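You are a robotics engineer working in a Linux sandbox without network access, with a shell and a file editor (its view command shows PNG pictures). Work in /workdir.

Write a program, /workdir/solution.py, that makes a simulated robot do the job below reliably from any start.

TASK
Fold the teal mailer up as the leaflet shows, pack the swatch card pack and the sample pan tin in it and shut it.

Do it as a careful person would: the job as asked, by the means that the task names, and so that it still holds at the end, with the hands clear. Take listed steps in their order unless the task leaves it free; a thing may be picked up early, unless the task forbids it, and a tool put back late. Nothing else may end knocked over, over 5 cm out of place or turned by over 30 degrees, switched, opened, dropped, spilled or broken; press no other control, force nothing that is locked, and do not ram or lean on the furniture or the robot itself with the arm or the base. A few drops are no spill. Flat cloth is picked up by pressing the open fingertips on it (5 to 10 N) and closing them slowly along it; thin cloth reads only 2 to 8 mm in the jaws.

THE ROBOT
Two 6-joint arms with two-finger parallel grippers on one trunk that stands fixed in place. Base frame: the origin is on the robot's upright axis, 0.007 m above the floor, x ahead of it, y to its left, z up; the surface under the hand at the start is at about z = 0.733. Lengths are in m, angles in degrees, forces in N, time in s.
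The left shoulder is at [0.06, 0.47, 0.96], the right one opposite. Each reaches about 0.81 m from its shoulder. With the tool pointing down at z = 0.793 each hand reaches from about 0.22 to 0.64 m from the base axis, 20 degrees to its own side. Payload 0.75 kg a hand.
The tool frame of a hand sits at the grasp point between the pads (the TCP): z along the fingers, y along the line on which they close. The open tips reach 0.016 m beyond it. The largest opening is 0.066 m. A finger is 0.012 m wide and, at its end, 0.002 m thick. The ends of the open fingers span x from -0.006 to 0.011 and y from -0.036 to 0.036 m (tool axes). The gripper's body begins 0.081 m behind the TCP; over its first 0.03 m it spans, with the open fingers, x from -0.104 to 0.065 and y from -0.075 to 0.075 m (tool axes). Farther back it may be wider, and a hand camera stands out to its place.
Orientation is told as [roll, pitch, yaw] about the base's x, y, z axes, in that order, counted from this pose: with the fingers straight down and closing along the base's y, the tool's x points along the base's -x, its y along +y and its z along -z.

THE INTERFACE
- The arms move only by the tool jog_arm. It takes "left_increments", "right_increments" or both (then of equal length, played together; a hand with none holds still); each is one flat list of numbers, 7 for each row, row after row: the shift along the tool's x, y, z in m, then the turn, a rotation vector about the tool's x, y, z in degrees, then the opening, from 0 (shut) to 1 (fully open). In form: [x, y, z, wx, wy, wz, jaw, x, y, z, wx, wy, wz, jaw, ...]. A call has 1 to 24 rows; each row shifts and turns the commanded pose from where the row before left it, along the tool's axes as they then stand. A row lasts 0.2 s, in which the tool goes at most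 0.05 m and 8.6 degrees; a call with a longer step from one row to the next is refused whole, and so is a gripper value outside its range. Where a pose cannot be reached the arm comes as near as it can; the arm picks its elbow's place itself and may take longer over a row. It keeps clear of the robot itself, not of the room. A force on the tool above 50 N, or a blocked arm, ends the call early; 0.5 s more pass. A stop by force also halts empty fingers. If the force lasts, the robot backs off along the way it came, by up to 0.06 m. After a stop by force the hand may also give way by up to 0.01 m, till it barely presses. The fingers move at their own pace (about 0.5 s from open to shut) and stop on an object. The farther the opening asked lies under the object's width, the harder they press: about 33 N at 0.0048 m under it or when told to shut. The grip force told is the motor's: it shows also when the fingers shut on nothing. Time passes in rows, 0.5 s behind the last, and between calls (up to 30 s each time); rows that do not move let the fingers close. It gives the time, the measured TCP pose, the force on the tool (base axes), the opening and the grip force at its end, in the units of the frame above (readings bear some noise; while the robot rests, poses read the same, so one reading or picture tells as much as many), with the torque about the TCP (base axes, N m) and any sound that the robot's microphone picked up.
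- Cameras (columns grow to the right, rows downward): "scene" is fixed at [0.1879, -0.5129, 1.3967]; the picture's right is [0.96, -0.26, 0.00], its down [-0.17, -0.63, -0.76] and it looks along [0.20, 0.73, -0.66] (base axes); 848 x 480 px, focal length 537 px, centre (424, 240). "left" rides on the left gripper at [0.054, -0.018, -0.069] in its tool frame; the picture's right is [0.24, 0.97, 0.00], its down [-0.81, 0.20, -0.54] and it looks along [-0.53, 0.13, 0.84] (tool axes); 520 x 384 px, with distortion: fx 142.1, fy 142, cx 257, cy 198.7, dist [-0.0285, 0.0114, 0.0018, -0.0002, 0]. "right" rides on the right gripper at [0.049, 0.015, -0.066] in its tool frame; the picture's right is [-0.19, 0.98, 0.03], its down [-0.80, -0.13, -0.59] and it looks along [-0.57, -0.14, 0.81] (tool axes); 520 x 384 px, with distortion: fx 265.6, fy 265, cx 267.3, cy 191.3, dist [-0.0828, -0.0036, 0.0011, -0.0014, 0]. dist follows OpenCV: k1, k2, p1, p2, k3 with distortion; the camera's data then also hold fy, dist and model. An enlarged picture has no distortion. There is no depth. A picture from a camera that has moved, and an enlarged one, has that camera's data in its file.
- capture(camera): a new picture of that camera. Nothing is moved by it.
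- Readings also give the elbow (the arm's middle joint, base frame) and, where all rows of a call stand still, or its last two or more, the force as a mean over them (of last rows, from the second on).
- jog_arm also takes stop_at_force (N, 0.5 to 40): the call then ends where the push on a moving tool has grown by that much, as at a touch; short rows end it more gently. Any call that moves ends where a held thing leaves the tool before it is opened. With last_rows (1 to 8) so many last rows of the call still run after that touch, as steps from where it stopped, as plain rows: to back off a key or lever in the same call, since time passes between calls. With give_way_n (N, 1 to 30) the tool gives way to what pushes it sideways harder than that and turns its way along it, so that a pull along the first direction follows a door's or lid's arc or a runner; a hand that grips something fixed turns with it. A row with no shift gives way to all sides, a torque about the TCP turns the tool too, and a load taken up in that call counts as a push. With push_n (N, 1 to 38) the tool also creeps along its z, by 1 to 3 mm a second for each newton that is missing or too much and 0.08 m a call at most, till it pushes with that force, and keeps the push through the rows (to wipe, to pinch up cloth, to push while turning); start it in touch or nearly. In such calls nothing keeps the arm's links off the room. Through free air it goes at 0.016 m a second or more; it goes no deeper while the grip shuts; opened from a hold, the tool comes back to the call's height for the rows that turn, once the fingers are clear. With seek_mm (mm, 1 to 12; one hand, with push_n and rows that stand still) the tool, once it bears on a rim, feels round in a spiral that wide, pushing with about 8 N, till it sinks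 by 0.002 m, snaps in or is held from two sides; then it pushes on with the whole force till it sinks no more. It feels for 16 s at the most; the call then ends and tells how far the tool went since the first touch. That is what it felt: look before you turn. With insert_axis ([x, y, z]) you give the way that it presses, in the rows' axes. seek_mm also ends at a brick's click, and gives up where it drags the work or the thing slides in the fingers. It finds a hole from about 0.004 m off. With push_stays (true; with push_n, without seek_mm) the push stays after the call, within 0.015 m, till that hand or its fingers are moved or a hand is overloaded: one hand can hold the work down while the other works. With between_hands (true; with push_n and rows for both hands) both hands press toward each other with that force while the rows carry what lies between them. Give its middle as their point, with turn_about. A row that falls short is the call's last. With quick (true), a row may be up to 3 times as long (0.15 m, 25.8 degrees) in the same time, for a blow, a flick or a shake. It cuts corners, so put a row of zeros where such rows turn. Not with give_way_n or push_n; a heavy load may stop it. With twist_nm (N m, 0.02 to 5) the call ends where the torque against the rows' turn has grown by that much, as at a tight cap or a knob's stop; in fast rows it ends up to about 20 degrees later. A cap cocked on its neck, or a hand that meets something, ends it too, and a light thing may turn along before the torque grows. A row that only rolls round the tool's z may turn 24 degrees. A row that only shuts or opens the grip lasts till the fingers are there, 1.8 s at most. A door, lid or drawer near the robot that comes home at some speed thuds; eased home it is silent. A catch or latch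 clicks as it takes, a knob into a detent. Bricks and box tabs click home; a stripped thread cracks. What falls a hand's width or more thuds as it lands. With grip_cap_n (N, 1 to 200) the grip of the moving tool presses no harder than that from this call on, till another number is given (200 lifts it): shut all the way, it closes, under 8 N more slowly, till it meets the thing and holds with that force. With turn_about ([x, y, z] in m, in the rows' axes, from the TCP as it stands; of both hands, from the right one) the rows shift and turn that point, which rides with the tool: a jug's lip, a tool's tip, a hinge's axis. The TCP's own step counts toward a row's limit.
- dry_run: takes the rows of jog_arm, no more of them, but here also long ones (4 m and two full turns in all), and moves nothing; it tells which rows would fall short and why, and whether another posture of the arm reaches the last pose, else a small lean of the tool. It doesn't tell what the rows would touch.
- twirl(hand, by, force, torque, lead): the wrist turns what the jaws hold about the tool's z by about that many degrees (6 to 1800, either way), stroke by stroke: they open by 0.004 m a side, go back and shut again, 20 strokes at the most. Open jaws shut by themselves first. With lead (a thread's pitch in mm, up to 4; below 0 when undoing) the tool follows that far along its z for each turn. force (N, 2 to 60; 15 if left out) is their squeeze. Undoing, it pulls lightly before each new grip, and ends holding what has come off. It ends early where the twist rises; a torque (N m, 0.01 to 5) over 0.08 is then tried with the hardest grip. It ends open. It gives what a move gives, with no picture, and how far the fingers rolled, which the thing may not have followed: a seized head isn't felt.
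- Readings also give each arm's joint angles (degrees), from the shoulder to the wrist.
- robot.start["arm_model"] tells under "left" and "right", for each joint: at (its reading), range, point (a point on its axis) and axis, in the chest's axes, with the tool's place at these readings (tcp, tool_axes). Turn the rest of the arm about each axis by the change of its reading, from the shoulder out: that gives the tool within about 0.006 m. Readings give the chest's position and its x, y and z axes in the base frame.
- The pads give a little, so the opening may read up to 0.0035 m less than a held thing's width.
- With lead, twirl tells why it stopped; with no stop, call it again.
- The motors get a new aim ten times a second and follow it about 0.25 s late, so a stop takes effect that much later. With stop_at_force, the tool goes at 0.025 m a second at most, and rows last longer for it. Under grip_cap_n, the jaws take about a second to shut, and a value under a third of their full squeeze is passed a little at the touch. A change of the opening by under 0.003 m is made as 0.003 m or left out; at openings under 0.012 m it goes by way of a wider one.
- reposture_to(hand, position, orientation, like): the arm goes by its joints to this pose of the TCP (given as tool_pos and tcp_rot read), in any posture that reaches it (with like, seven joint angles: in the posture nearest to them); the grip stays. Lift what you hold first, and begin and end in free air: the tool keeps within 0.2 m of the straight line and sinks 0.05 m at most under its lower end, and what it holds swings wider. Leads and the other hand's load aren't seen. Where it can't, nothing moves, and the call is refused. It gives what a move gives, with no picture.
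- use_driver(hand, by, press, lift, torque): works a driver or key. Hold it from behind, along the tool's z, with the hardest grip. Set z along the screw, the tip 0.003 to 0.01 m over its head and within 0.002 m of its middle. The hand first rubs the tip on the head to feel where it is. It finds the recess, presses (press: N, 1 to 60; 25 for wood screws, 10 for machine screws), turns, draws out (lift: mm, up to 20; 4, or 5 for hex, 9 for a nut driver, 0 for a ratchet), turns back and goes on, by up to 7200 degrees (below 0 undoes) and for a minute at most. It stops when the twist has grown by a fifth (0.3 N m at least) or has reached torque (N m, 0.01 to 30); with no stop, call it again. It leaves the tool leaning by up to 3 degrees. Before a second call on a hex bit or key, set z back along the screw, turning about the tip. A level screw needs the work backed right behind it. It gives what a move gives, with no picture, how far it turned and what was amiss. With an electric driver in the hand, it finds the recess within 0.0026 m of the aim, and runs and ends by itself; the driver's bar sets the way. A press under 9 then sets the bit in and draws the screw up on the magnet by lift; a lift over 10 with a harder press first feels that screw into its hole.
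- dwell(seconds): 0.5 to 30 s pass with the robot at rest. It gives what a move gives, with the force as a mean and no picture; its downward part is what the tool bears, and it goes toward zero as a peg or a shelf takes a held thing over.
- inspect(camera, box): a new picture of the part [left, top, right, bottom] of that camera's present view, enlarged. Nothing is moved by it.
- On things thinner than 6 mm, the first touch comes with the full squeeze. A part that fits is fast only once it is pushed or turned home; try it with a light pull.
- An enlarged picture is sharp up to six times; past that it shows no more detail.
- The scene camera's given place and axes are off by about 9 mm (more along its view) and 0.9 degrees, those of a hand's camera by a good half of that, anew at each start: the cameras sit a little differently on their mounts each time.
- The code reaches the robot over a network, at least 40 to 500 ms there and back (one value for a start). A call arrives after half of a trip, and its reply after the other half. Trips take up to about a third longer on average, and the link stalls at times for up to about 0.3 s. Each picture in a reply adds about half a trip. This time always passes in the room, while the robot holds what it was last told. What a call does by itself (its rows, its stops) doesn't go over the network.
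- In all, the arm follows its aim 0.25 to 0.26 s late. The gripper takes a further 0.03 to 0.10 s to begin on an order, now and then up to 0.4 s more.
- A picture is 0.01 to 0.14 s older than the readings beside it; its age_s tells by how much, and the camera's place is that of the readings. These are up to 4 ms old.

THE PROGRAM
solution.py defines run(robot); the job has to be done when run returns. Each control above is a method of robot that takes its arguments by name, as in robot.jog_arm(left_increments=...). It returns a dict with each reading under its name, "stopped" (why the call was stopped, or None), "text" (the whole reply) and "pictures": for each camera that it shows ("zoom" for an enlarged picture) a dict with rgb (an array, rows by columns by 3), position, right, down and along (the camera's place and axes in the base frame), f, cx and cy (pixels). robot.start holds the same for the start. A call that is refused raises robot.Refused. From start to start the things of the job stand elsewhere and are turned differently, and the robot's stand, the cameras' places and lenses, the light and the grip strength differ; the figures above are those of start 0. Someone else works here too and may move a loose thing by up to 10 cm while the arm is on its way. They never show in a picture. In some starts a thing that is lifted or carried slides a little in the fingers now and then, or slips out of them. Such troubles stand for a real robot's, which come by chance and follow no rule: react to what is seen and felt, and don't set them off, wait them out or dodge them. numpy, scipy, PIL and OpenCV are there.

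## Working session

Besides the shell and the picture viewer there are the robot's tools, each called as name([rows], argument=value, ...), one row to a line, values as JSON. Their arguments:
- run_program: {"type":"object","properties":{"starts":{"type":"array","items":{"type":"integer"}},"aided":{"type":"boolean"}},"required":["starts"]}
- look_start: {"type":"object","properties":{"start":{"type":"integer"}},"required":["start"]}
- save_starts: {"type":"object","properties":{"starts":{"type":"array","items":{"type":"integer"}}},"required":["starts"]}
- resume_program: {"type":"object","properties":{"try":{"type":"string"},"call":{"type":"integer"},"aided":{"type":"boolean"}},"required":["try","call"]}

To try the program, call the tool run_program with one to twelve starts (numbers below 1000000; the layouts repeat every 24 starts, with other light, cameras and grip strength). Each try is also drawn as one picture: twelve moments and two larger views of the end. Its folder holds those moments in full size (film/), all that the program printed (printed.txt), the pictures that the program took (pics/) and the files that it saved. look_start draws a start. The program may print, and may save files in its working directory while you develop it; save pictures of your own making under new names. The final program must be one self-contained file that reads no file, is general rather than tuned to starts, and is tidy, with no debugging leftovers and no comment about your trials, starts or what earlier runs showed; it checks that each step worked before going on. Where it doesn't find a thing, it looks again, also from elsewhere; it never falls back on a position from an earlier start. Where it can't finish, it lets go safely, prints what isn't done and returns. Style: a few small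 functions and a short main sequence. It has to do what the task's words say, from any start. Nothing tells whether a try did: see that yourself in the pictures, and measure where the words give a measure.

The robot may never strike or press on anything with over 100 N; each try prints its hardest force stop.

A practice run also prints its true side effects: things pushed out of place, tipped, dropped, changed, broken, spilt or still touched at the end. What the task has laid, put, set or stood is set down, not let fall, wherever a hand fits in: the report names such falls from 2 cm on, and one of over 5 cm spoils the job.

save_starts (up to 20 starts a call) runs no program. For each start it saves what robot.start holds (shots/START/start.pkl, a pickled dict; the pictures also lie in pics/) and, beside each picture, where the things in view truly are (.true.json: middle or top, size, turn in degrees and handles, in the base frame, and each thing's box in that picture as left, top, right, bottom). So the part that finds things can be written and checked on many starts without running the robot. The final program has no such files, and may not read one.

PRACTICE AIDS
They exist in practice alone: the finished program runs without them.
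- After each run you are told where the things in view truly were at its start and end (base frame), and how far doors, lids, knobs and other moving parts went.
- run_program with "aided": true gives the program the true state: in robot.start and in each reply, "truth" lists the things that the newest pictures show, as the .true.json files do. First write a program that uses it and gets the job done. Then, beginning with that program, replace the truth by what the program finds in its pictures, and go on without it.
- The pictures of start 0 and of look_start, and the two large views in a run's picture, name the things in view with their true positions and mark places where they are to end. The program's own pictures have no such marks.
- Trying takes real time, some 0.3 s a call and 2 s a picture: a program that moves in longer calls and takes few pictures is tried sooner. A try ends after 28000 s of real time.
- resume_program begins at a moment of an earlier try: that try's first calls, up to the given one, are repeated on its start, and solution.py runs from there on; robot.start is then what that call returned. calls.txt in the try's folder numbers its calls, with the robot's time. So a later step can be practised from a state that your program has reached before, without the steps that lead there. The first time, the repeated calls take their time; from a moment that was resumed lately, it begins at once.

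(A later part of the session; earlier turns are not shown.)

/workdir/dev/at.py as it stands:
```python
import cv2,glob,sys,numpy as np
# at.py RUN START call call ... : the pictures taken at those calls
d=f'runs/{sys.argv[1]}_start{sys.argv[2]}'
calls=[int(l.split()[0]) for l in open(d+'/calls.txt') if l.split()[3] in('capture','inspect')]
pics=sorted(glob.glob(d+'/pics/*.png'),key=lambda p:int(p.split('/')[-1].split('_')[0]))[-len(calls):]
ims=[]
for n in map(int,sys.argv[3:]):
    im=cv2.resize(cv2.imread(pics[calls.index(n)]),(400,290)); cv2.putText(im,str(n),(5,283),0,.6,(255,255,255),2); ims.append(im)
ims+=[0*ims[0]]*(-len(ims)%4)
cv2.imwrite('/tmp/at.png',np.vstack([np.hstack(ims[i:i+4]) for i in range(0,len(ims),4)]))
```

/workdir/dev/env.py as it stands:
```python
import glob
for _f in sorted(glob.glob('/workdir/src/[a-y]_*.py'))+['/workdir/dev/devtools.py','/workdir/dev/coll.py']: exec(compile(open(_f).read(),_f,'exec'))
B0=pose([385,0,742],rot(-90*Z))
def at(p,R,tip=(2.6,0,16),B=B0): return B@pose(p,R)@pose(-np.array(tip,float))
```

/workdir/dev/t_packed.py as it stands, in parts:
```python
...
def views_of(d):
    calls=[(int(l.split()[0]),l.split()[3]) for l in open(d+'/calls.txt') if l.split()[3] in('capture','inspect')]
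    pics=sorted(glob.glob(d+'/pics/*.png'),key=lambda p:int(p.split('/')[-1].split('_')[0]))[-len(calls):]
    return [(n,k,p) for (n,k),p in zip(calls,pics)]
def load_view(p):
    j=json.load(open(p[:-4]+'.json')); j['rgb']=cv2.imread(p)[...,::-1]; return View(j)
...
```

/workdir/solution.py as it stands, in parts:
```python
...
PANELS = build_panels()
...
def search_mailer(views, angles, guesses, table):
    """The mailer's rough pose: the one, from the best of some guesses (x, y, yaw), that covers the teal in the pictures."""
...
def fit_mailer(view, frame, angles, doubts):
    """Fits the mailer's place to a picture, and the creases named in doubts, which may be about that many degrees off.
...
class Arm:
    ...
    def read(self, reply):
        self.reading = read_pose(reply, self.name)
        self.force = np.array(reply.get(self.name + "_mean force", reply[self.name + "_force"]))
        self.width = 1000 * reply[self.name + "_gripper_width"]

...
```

View /tmp/ends.png

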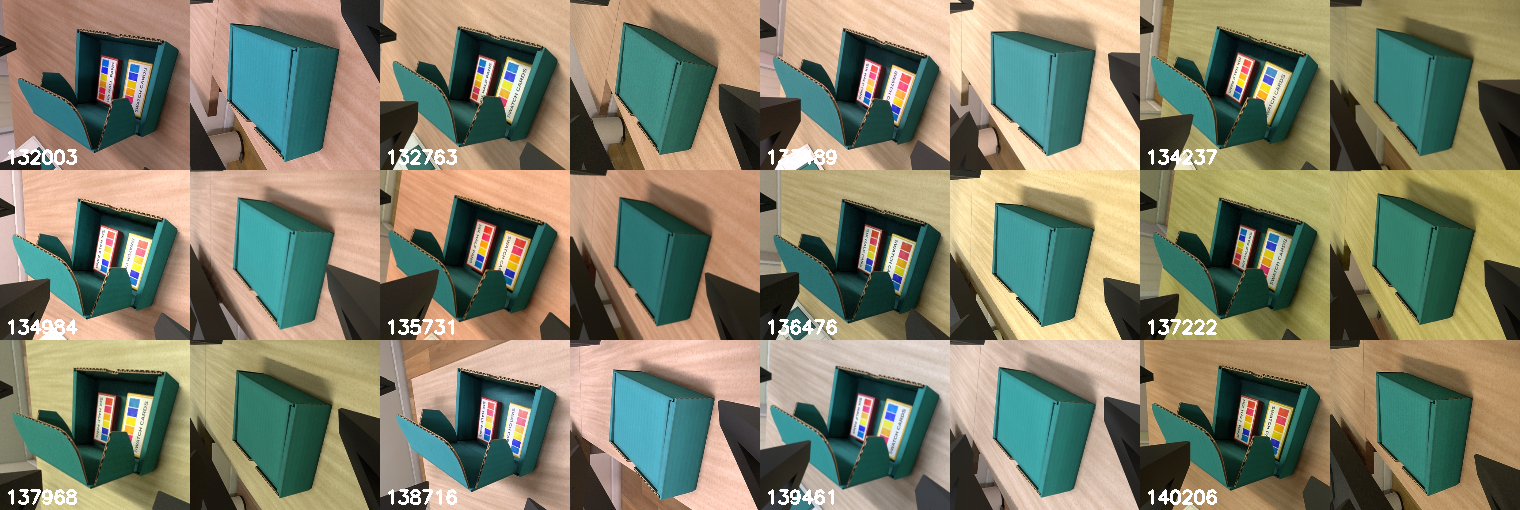

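View /workdir/runs/119_start139461/film.png

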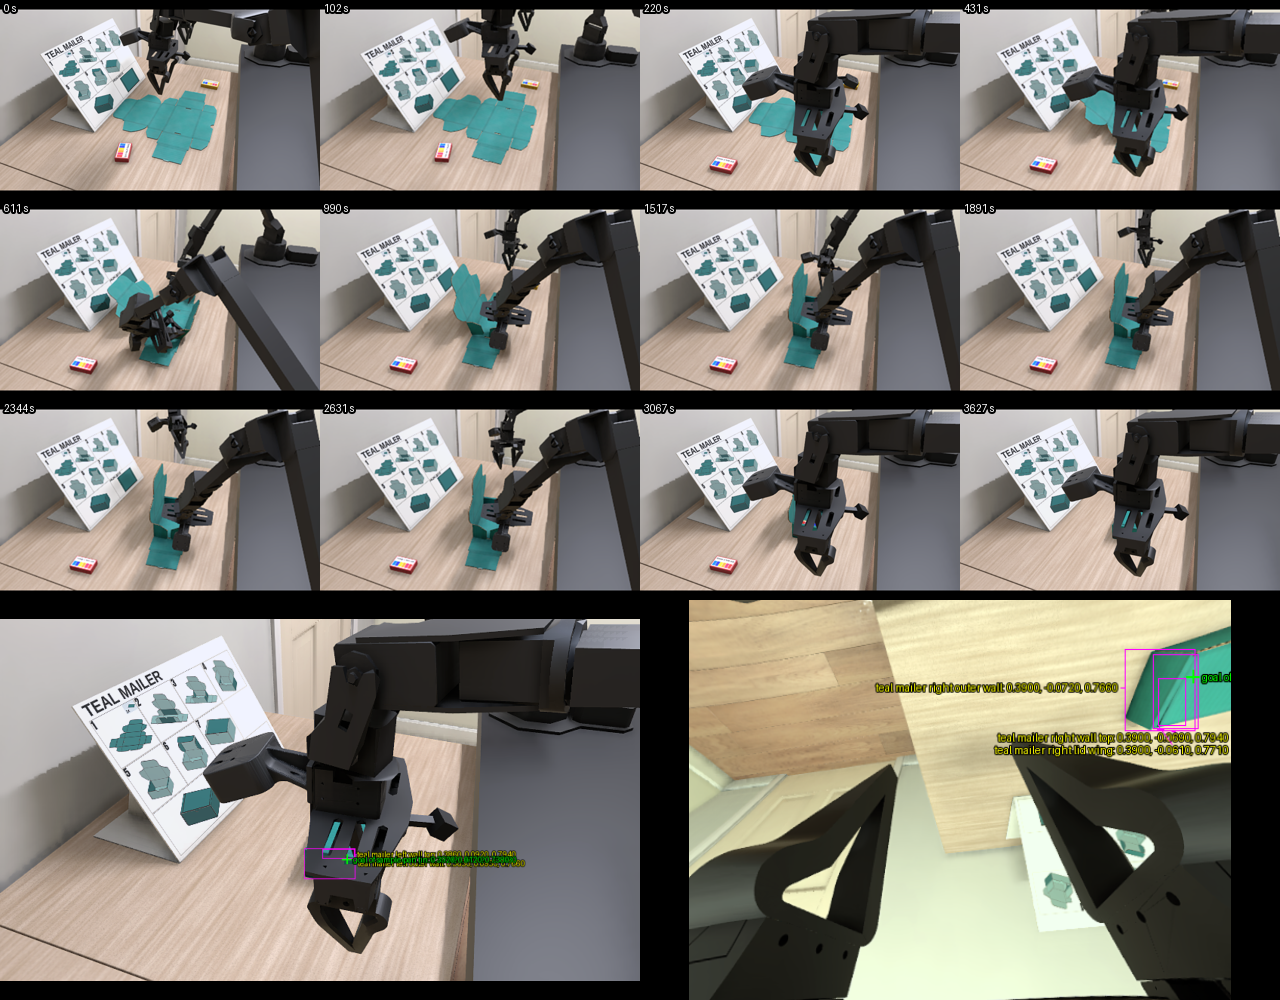

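```bash
cd /workdir && C=$(awk '$4=="inspect" && $1>340 && $1<860 {print $1}' runs/119_start139461/calls.txt); echo $C; python dev/at.py 119 139461 $(echo $C | tr ' ' '\n' | tail -20); grep -n "def roll_side" -A32 solution.py | cut -c1-170; grep -nE "open\(|truth|imwrite|pickle|print\(|start [0-9]|TODO" solution.py | cut -c1-160
```

```text
349 359 369 379 399 426 470 514 522 531 554 557 568 613 621 629 673 681 689 733 741 764 767 780 824 832 843 852 859
1166:def roll_side(job, s):
1167-    """Rolls a raised side flap over the ears, till its tab is heard and seen to be home."""
1168-    job.rig.clicked = False
1169-    stand_back_wall(job, s)
1170-    crease_top(job, s)
1171-    roll_inner(job, s)
1172-    for squeeze in (6, 12):
1173-        if not job.rig.clicked:
1174-            latch_inner(job, s, squeeze)
1175-    job.grip(s, 30)
1176-    job.shift(s, 70 * Z)
1177-    for presses in range(4):
1178-        if not is_rolled(job, s):
1179-            return False
1180-        if presses and job.rig.clicked or presses == 3:
1181-            break
1182-        press_top(job, s)
1183-    for name in ("outer", "top", "inner", "front ear", "back ear"):
1184-        job.angles[name, s] = 90
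1185-        del job.play[name, s]
1186-    job.play.update(front=1.5, back=1.5)
1187-    return True
1188-
1189-
1190-# ---------------------------------------------------------------- the lid
1191-
1192-AJAR = 52  # the lid's angle at which the wings are in, and the tuck flap can still swing over the front wall
1193-TUCKED = 111, 116, 122  # the flap's angles to try for that: the less it is bent, the more spring it keeps to hold the lid shut
1194-
1195-
1196-def behind_wing(lid, wing, gap, out=38):
1197-    poses = panel_poses({"back": 89, "lid": lid, ("wing", 1): wing})
1198-    return tip(carry(poses["wing", 1], [72 + out, 162, -gap]), lean(74, np.interp(wing, [0, 40], [9, -15]), 6))
574:    """One arm: what it was told, where it should be, and how its readings differ from the truth."""
1659:        print("Stopped: %s. Not done: %s." % (trouble, ", ".join(stage.__name__.replace("_", " ") for stage in undone)))
```

View /tmp/at.png

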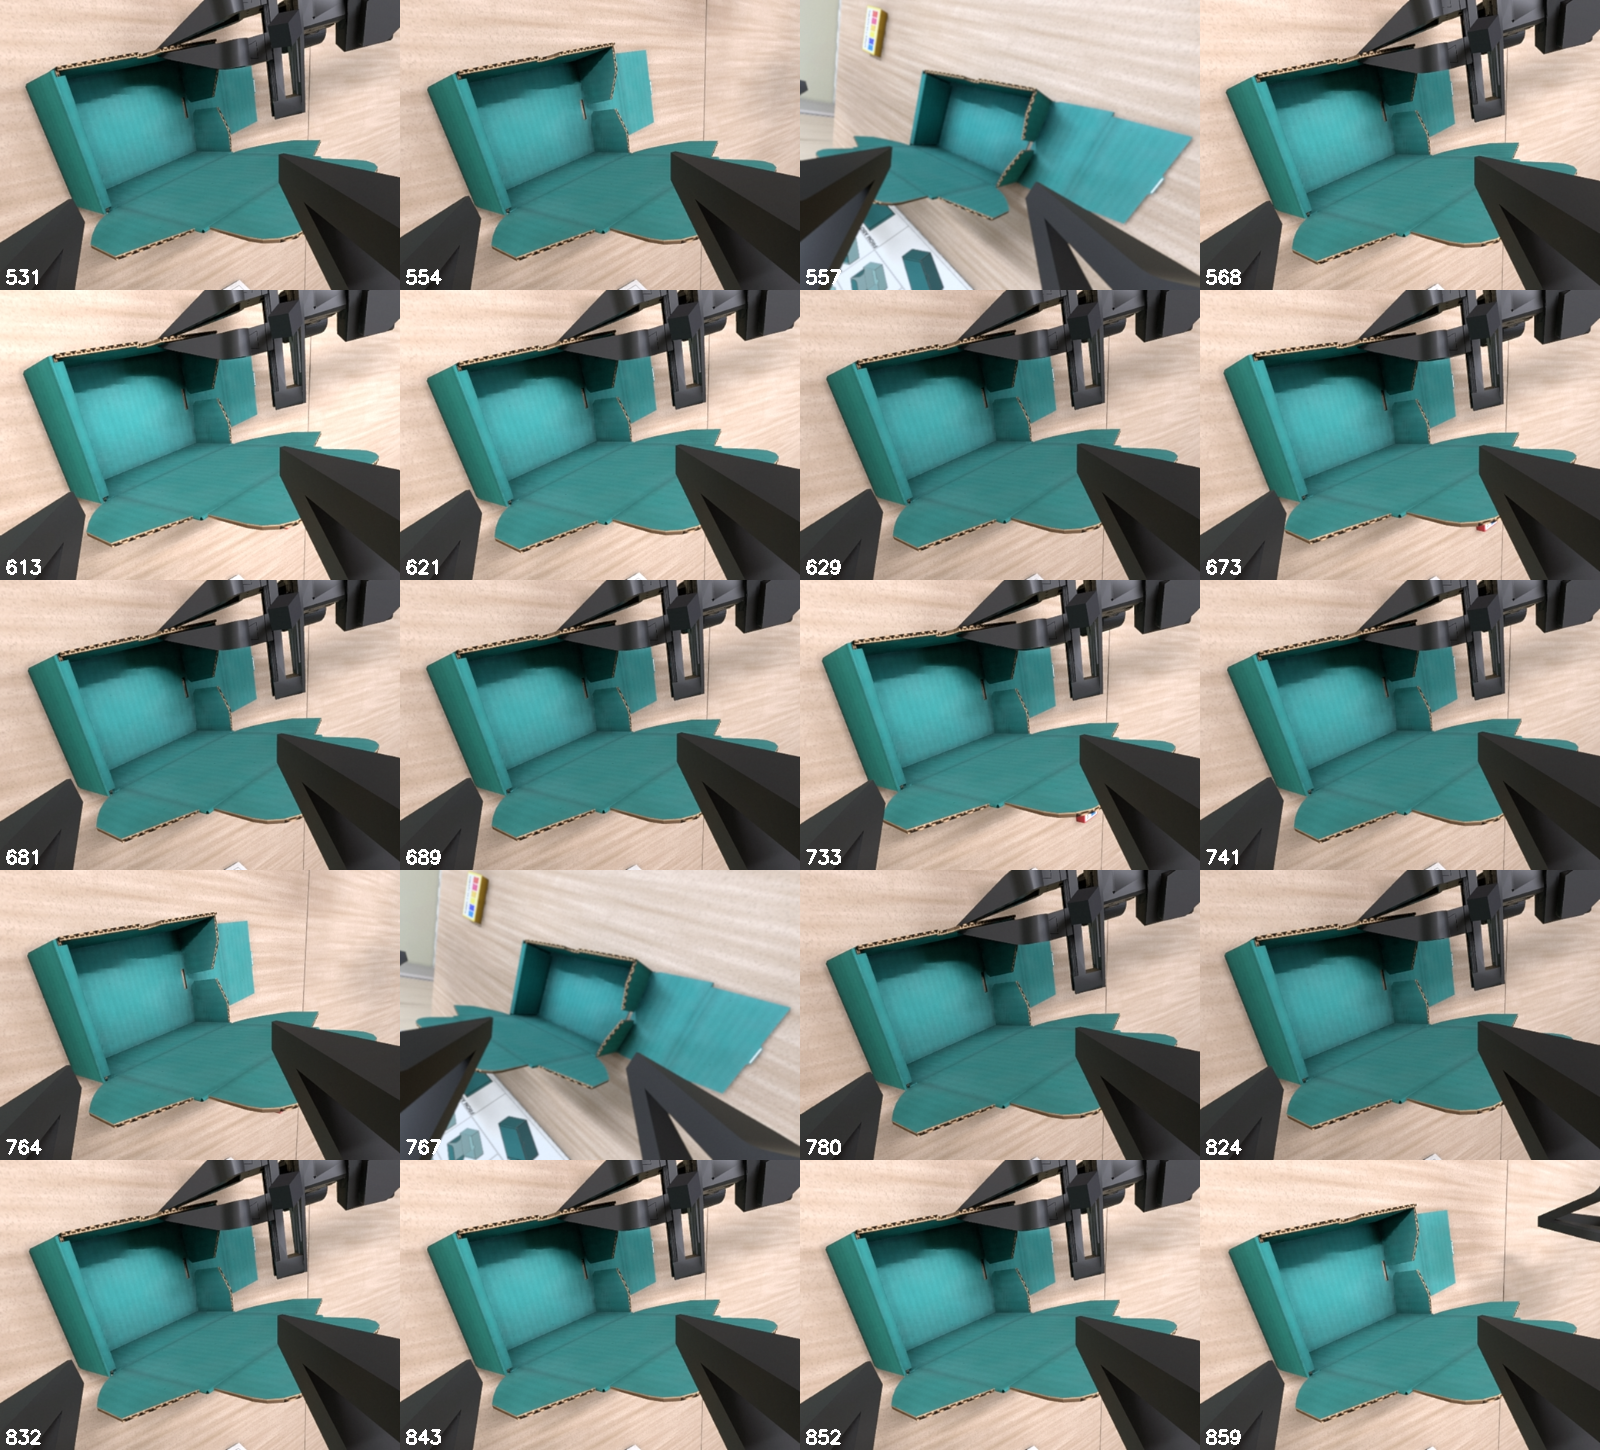

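```bash
cd /workdir && grep -n "def is_rolled" -A12 solution.py | cut -c1-190; cat > /tmp/chk.py <<'P'
__name__='x'
exec(open('/workdir/dev/t_packed.py').read())
V={n:p for n,k,p in views_of('runs/119_start139461')}
A0={**{k:0. for k in PANELS},'front':89.,'back':89.,**{(n,1):90. for n in('outer','top','inner','front ear','back ear')},('front ear',-1):92.,('back ear',-1):100.}
for n in (470,514,522,531,613,621,629,673,681,689,733,741,824,832,843,852):
    v=load_view(V[n]); F=search_mailer([v],A0,product(range(360,420,20),range(-30,31,20),(-95,-85)),734.5)
    F,A,sh=fit_mailer(v,F,A0,{'lid':10,'front':4,'back':4,('outer',1):20,('top',1):20,('inner',1):20,('front ear',-1):20,('back ear',-1):20})
    print(n,'%.2f'%sh,[round(A[k,1],1) for k in('outer','top','inner')],round(A['front'],1),round(A['back'],1))
P
timeout 200 python /tmp/chk.py 2>&1 | tail -20; cmp solution.py final_119.py && echo unchanged
```

```text
1152:def is_rolled(job, s):
1153-    job.look(s, {("outer", s): 90, ("top", s): 86, ("inner", s): 93, "back": 88}, {("outer", s): 52, ("top", s): 50, ("inner", s): 62})
1154-    return job.angles["outer", s] > 80
1155-
1156-
1157-def press_top(job, s):
1158-    """Presses a rolled wall's tab right home, with the fingertips across the wall's top."""
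1159-    T = tip([78, 0, 61], rot(20 * Z) @ rot(28 * X) @ lean(0, 0, -90))
1160-    job.travel(s, pose([40, -10, 40]) @ T, 0)
1161-    job.settle(s, pose(9 * Z) @ T)
1162-    job.go(s, [pose([2, 0, -15]) @ T] * 4, step=3)
1163-    job.go(s, pose(25 * Z) @ T)
1164-
470 0.87 [np.float64(88.0), np.float64(94.3), np.float64(94.0)] 88.6 88.6
514 0.88 [np.float64(88.9), np.float64(94.3), np.float64(94.1)] 88.0 89.2
522 0.86 [np.float64(89.2), np.float64(94.2), np.float64(94.0)] 88.2 88.8
531 0.90 [np.float64(88.9), np.float64(94.2), np.float64(94.0)] 88.1 89.1
613 0.88 [np.float64(88.8), np.float64(94.2), np.float64(94.0)] 89.0 89.3
621 0.89 [np.float64(89.2), np.float64(93.8), np.float64(94.5)] 88.7 89.3
629 0.88 [np.float64(89.1), np.float64(94.2), np.float64(94.0)] 88.6 89.4
673 0.89 [np.float64(89.0), np.float64(92.8), np.float64(95.6)] 89.1 89.5
681 0.87 [np.float64(88.5), np.float64(90.9), np.float64(90.0)] 89.2 89.3
689 0.89 [np.float64(89.2), np.float64(94.2), np.float64(94.0)] 88.6 89.5
733 0.89 [np.float64(89.2), np.float64(94.2), np.float64(94.0)] 88.7 89.5
741 0.89 [np.float64(89.2), np.float64(94.2), np.float64(94.0)] 88.6 89.7
824 0.86 [np.float64(92.2), np.float64(94.4), np.float64(94.1)] 88.9 88.9
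832 0.89 [np.float64(89.1), np.float64(94.2), np.float64(94.0)] 88.5 89.5
843 0.86 [np.float64(92.4), np.float64(94.3), np.float64(94.1)] 89.3 89.0
852 0.86 [np.float64(92.4), np.float64(94.3), np.float64(94.1)] 89.0 89.2
unchanged
```

```bash
cd /workdir && cat > /tmp/chk.py <<'P'
__name__='x'
exec(open('/workdir/dev/t_packed.py').read())
V={n:p for n,k,p in views_of('runs/119_start139461')}
A0={**{k:0. for k in PANELS},'front':89.,'back':89.,**{(n,1):90. for n in('outer','top','inner','front ear','back ear')},('front ear',-1):92.,('back ear',-1):100.}
for n in (470,514,522,531,613,621,629,673,681,689,733,741,824,832,843,852):
    v=load_view(V[n]); F=search_mailer([v],A0,product(range(360,420,20),range(-30,31,20),(-95,-85)),734.5); out=[]
    for o,t,i in((90,86,93),(52,50,62)):
        _,A,sh=fit_mailer(v,F,{**A0,('outer',1):o,('top',1):t,('inner',1):i},{'lid':10,'front':4,'back':4,('outer',1):20,('top',1):20,('inner',1):20,('front ear',-1):20,('back ear',-1):20})
        out.append('%.3f %s'%(sh,[int(A[k,1]) for k in('outer','top','inner')]))
    print(n,*out)
P
timeout 200 python /tmp/chk.py 2>&1 | tail -20; grep -n "def raise_side" -A16 solution.py | cut -c1-170; sed -n '424,430p;468,474p;529,541p' runs/119_start139461/calls.txt | cut -c1-90
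```

```text
1089:def raise_side(job, s):
1090-    """Lifts a side flap by its edge, gets a finger under it and pushes it up till its outer wall stands."""
1091-    def under(turn, radius):
1092-        return tip([83.3 + radius * cos(turn), -27, CARD / 2 + radius * sin(turn)], lean(50), -OPEN / 2)
1093-
1094-    arm = job.rig.arms[s]
1095-    lift_edge(job, s, np.array([148.1, -27, CARD / 2]), 54.9)
1096-    if arm.lag() > 8:  # the fingertip still bears on the edge, which will now stay off the table
1097-        job.shift(s, [15, 0, 3], [34, 0, 5], step=4)
1098-        job.settle(s, under(2, 128))
1099-        job.go(s, [under(2, 108), under(10, 101)], step=3)
1100-    job.go(s, [under(20, 98)] * 2, step=5, turn=3)
1101-    if arm.lag() < 7:
1102-        job.go(s, [under(turn, np.interp(turn, [20, 40, 80, 108], [98, 101, 101, 97])) for turn in sweep(22, 108, 4)], step=5)
1103-        job.wait(20)
1104-        job.go(s, [under(turn, 98) for turn in (90, 70, 43)], step=8)
1105-    job.go(s, under(36, 155), step=8)
424 1331.7 s jog_arm
425 1334.2 s jog_arm
426 1334.4 s inspect
427 1349.9 s jog_arm
428 1353.0 s jog_arm
429 1354.5 s jog_arm
430 1360.0 s jog_arm
468 1456.1 s jog_arm
469 1458.6 s jog_arm
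470 1458.8 s inspect
471 1476.2 s jog_arm
472 1479.3 s jog_arm
473 1480.8 s jog_arm
474 1486.4 s jog_arm
529 1663.0 s jog_arm
530 1668.3 s jog_arm
531 1668.6 s inspect
532 1681.0 s jog_arm
533 1684.7 s jog_arm
534 1685.6 s jog_arm
535 1687.3 s jog_arm
536 1690.0 s jog_arm
537 1695.6 s jog_arm
538 1699.7 s jog_arm
539 1701.0 s jog_arm
540 1705.7 s jog_arm
541 1706.0 s capture
```

```bash
cd /workdir && sed -i 's/for n in (470,.*):/for n in (470,531,629,741):/' /tmp/chk.py && timeout 150 python -u /tmp/chk.py 2>&1 | tail; cmp solution.py final_119.py && echo "solution.py is the tested build"
```

```text
470 0.896 [88, 91, 97] 0.896 [88, 45, 62]
531 0.884 [89, 89, 99] 0.891 [89, 48, 62]
629 0.885 [89, 90, 97] 0.869 [89, 48, 62]
741 0.889 [89, 90, 97] 0.877 [71, 48, 61]
solution.py is the tested build
```

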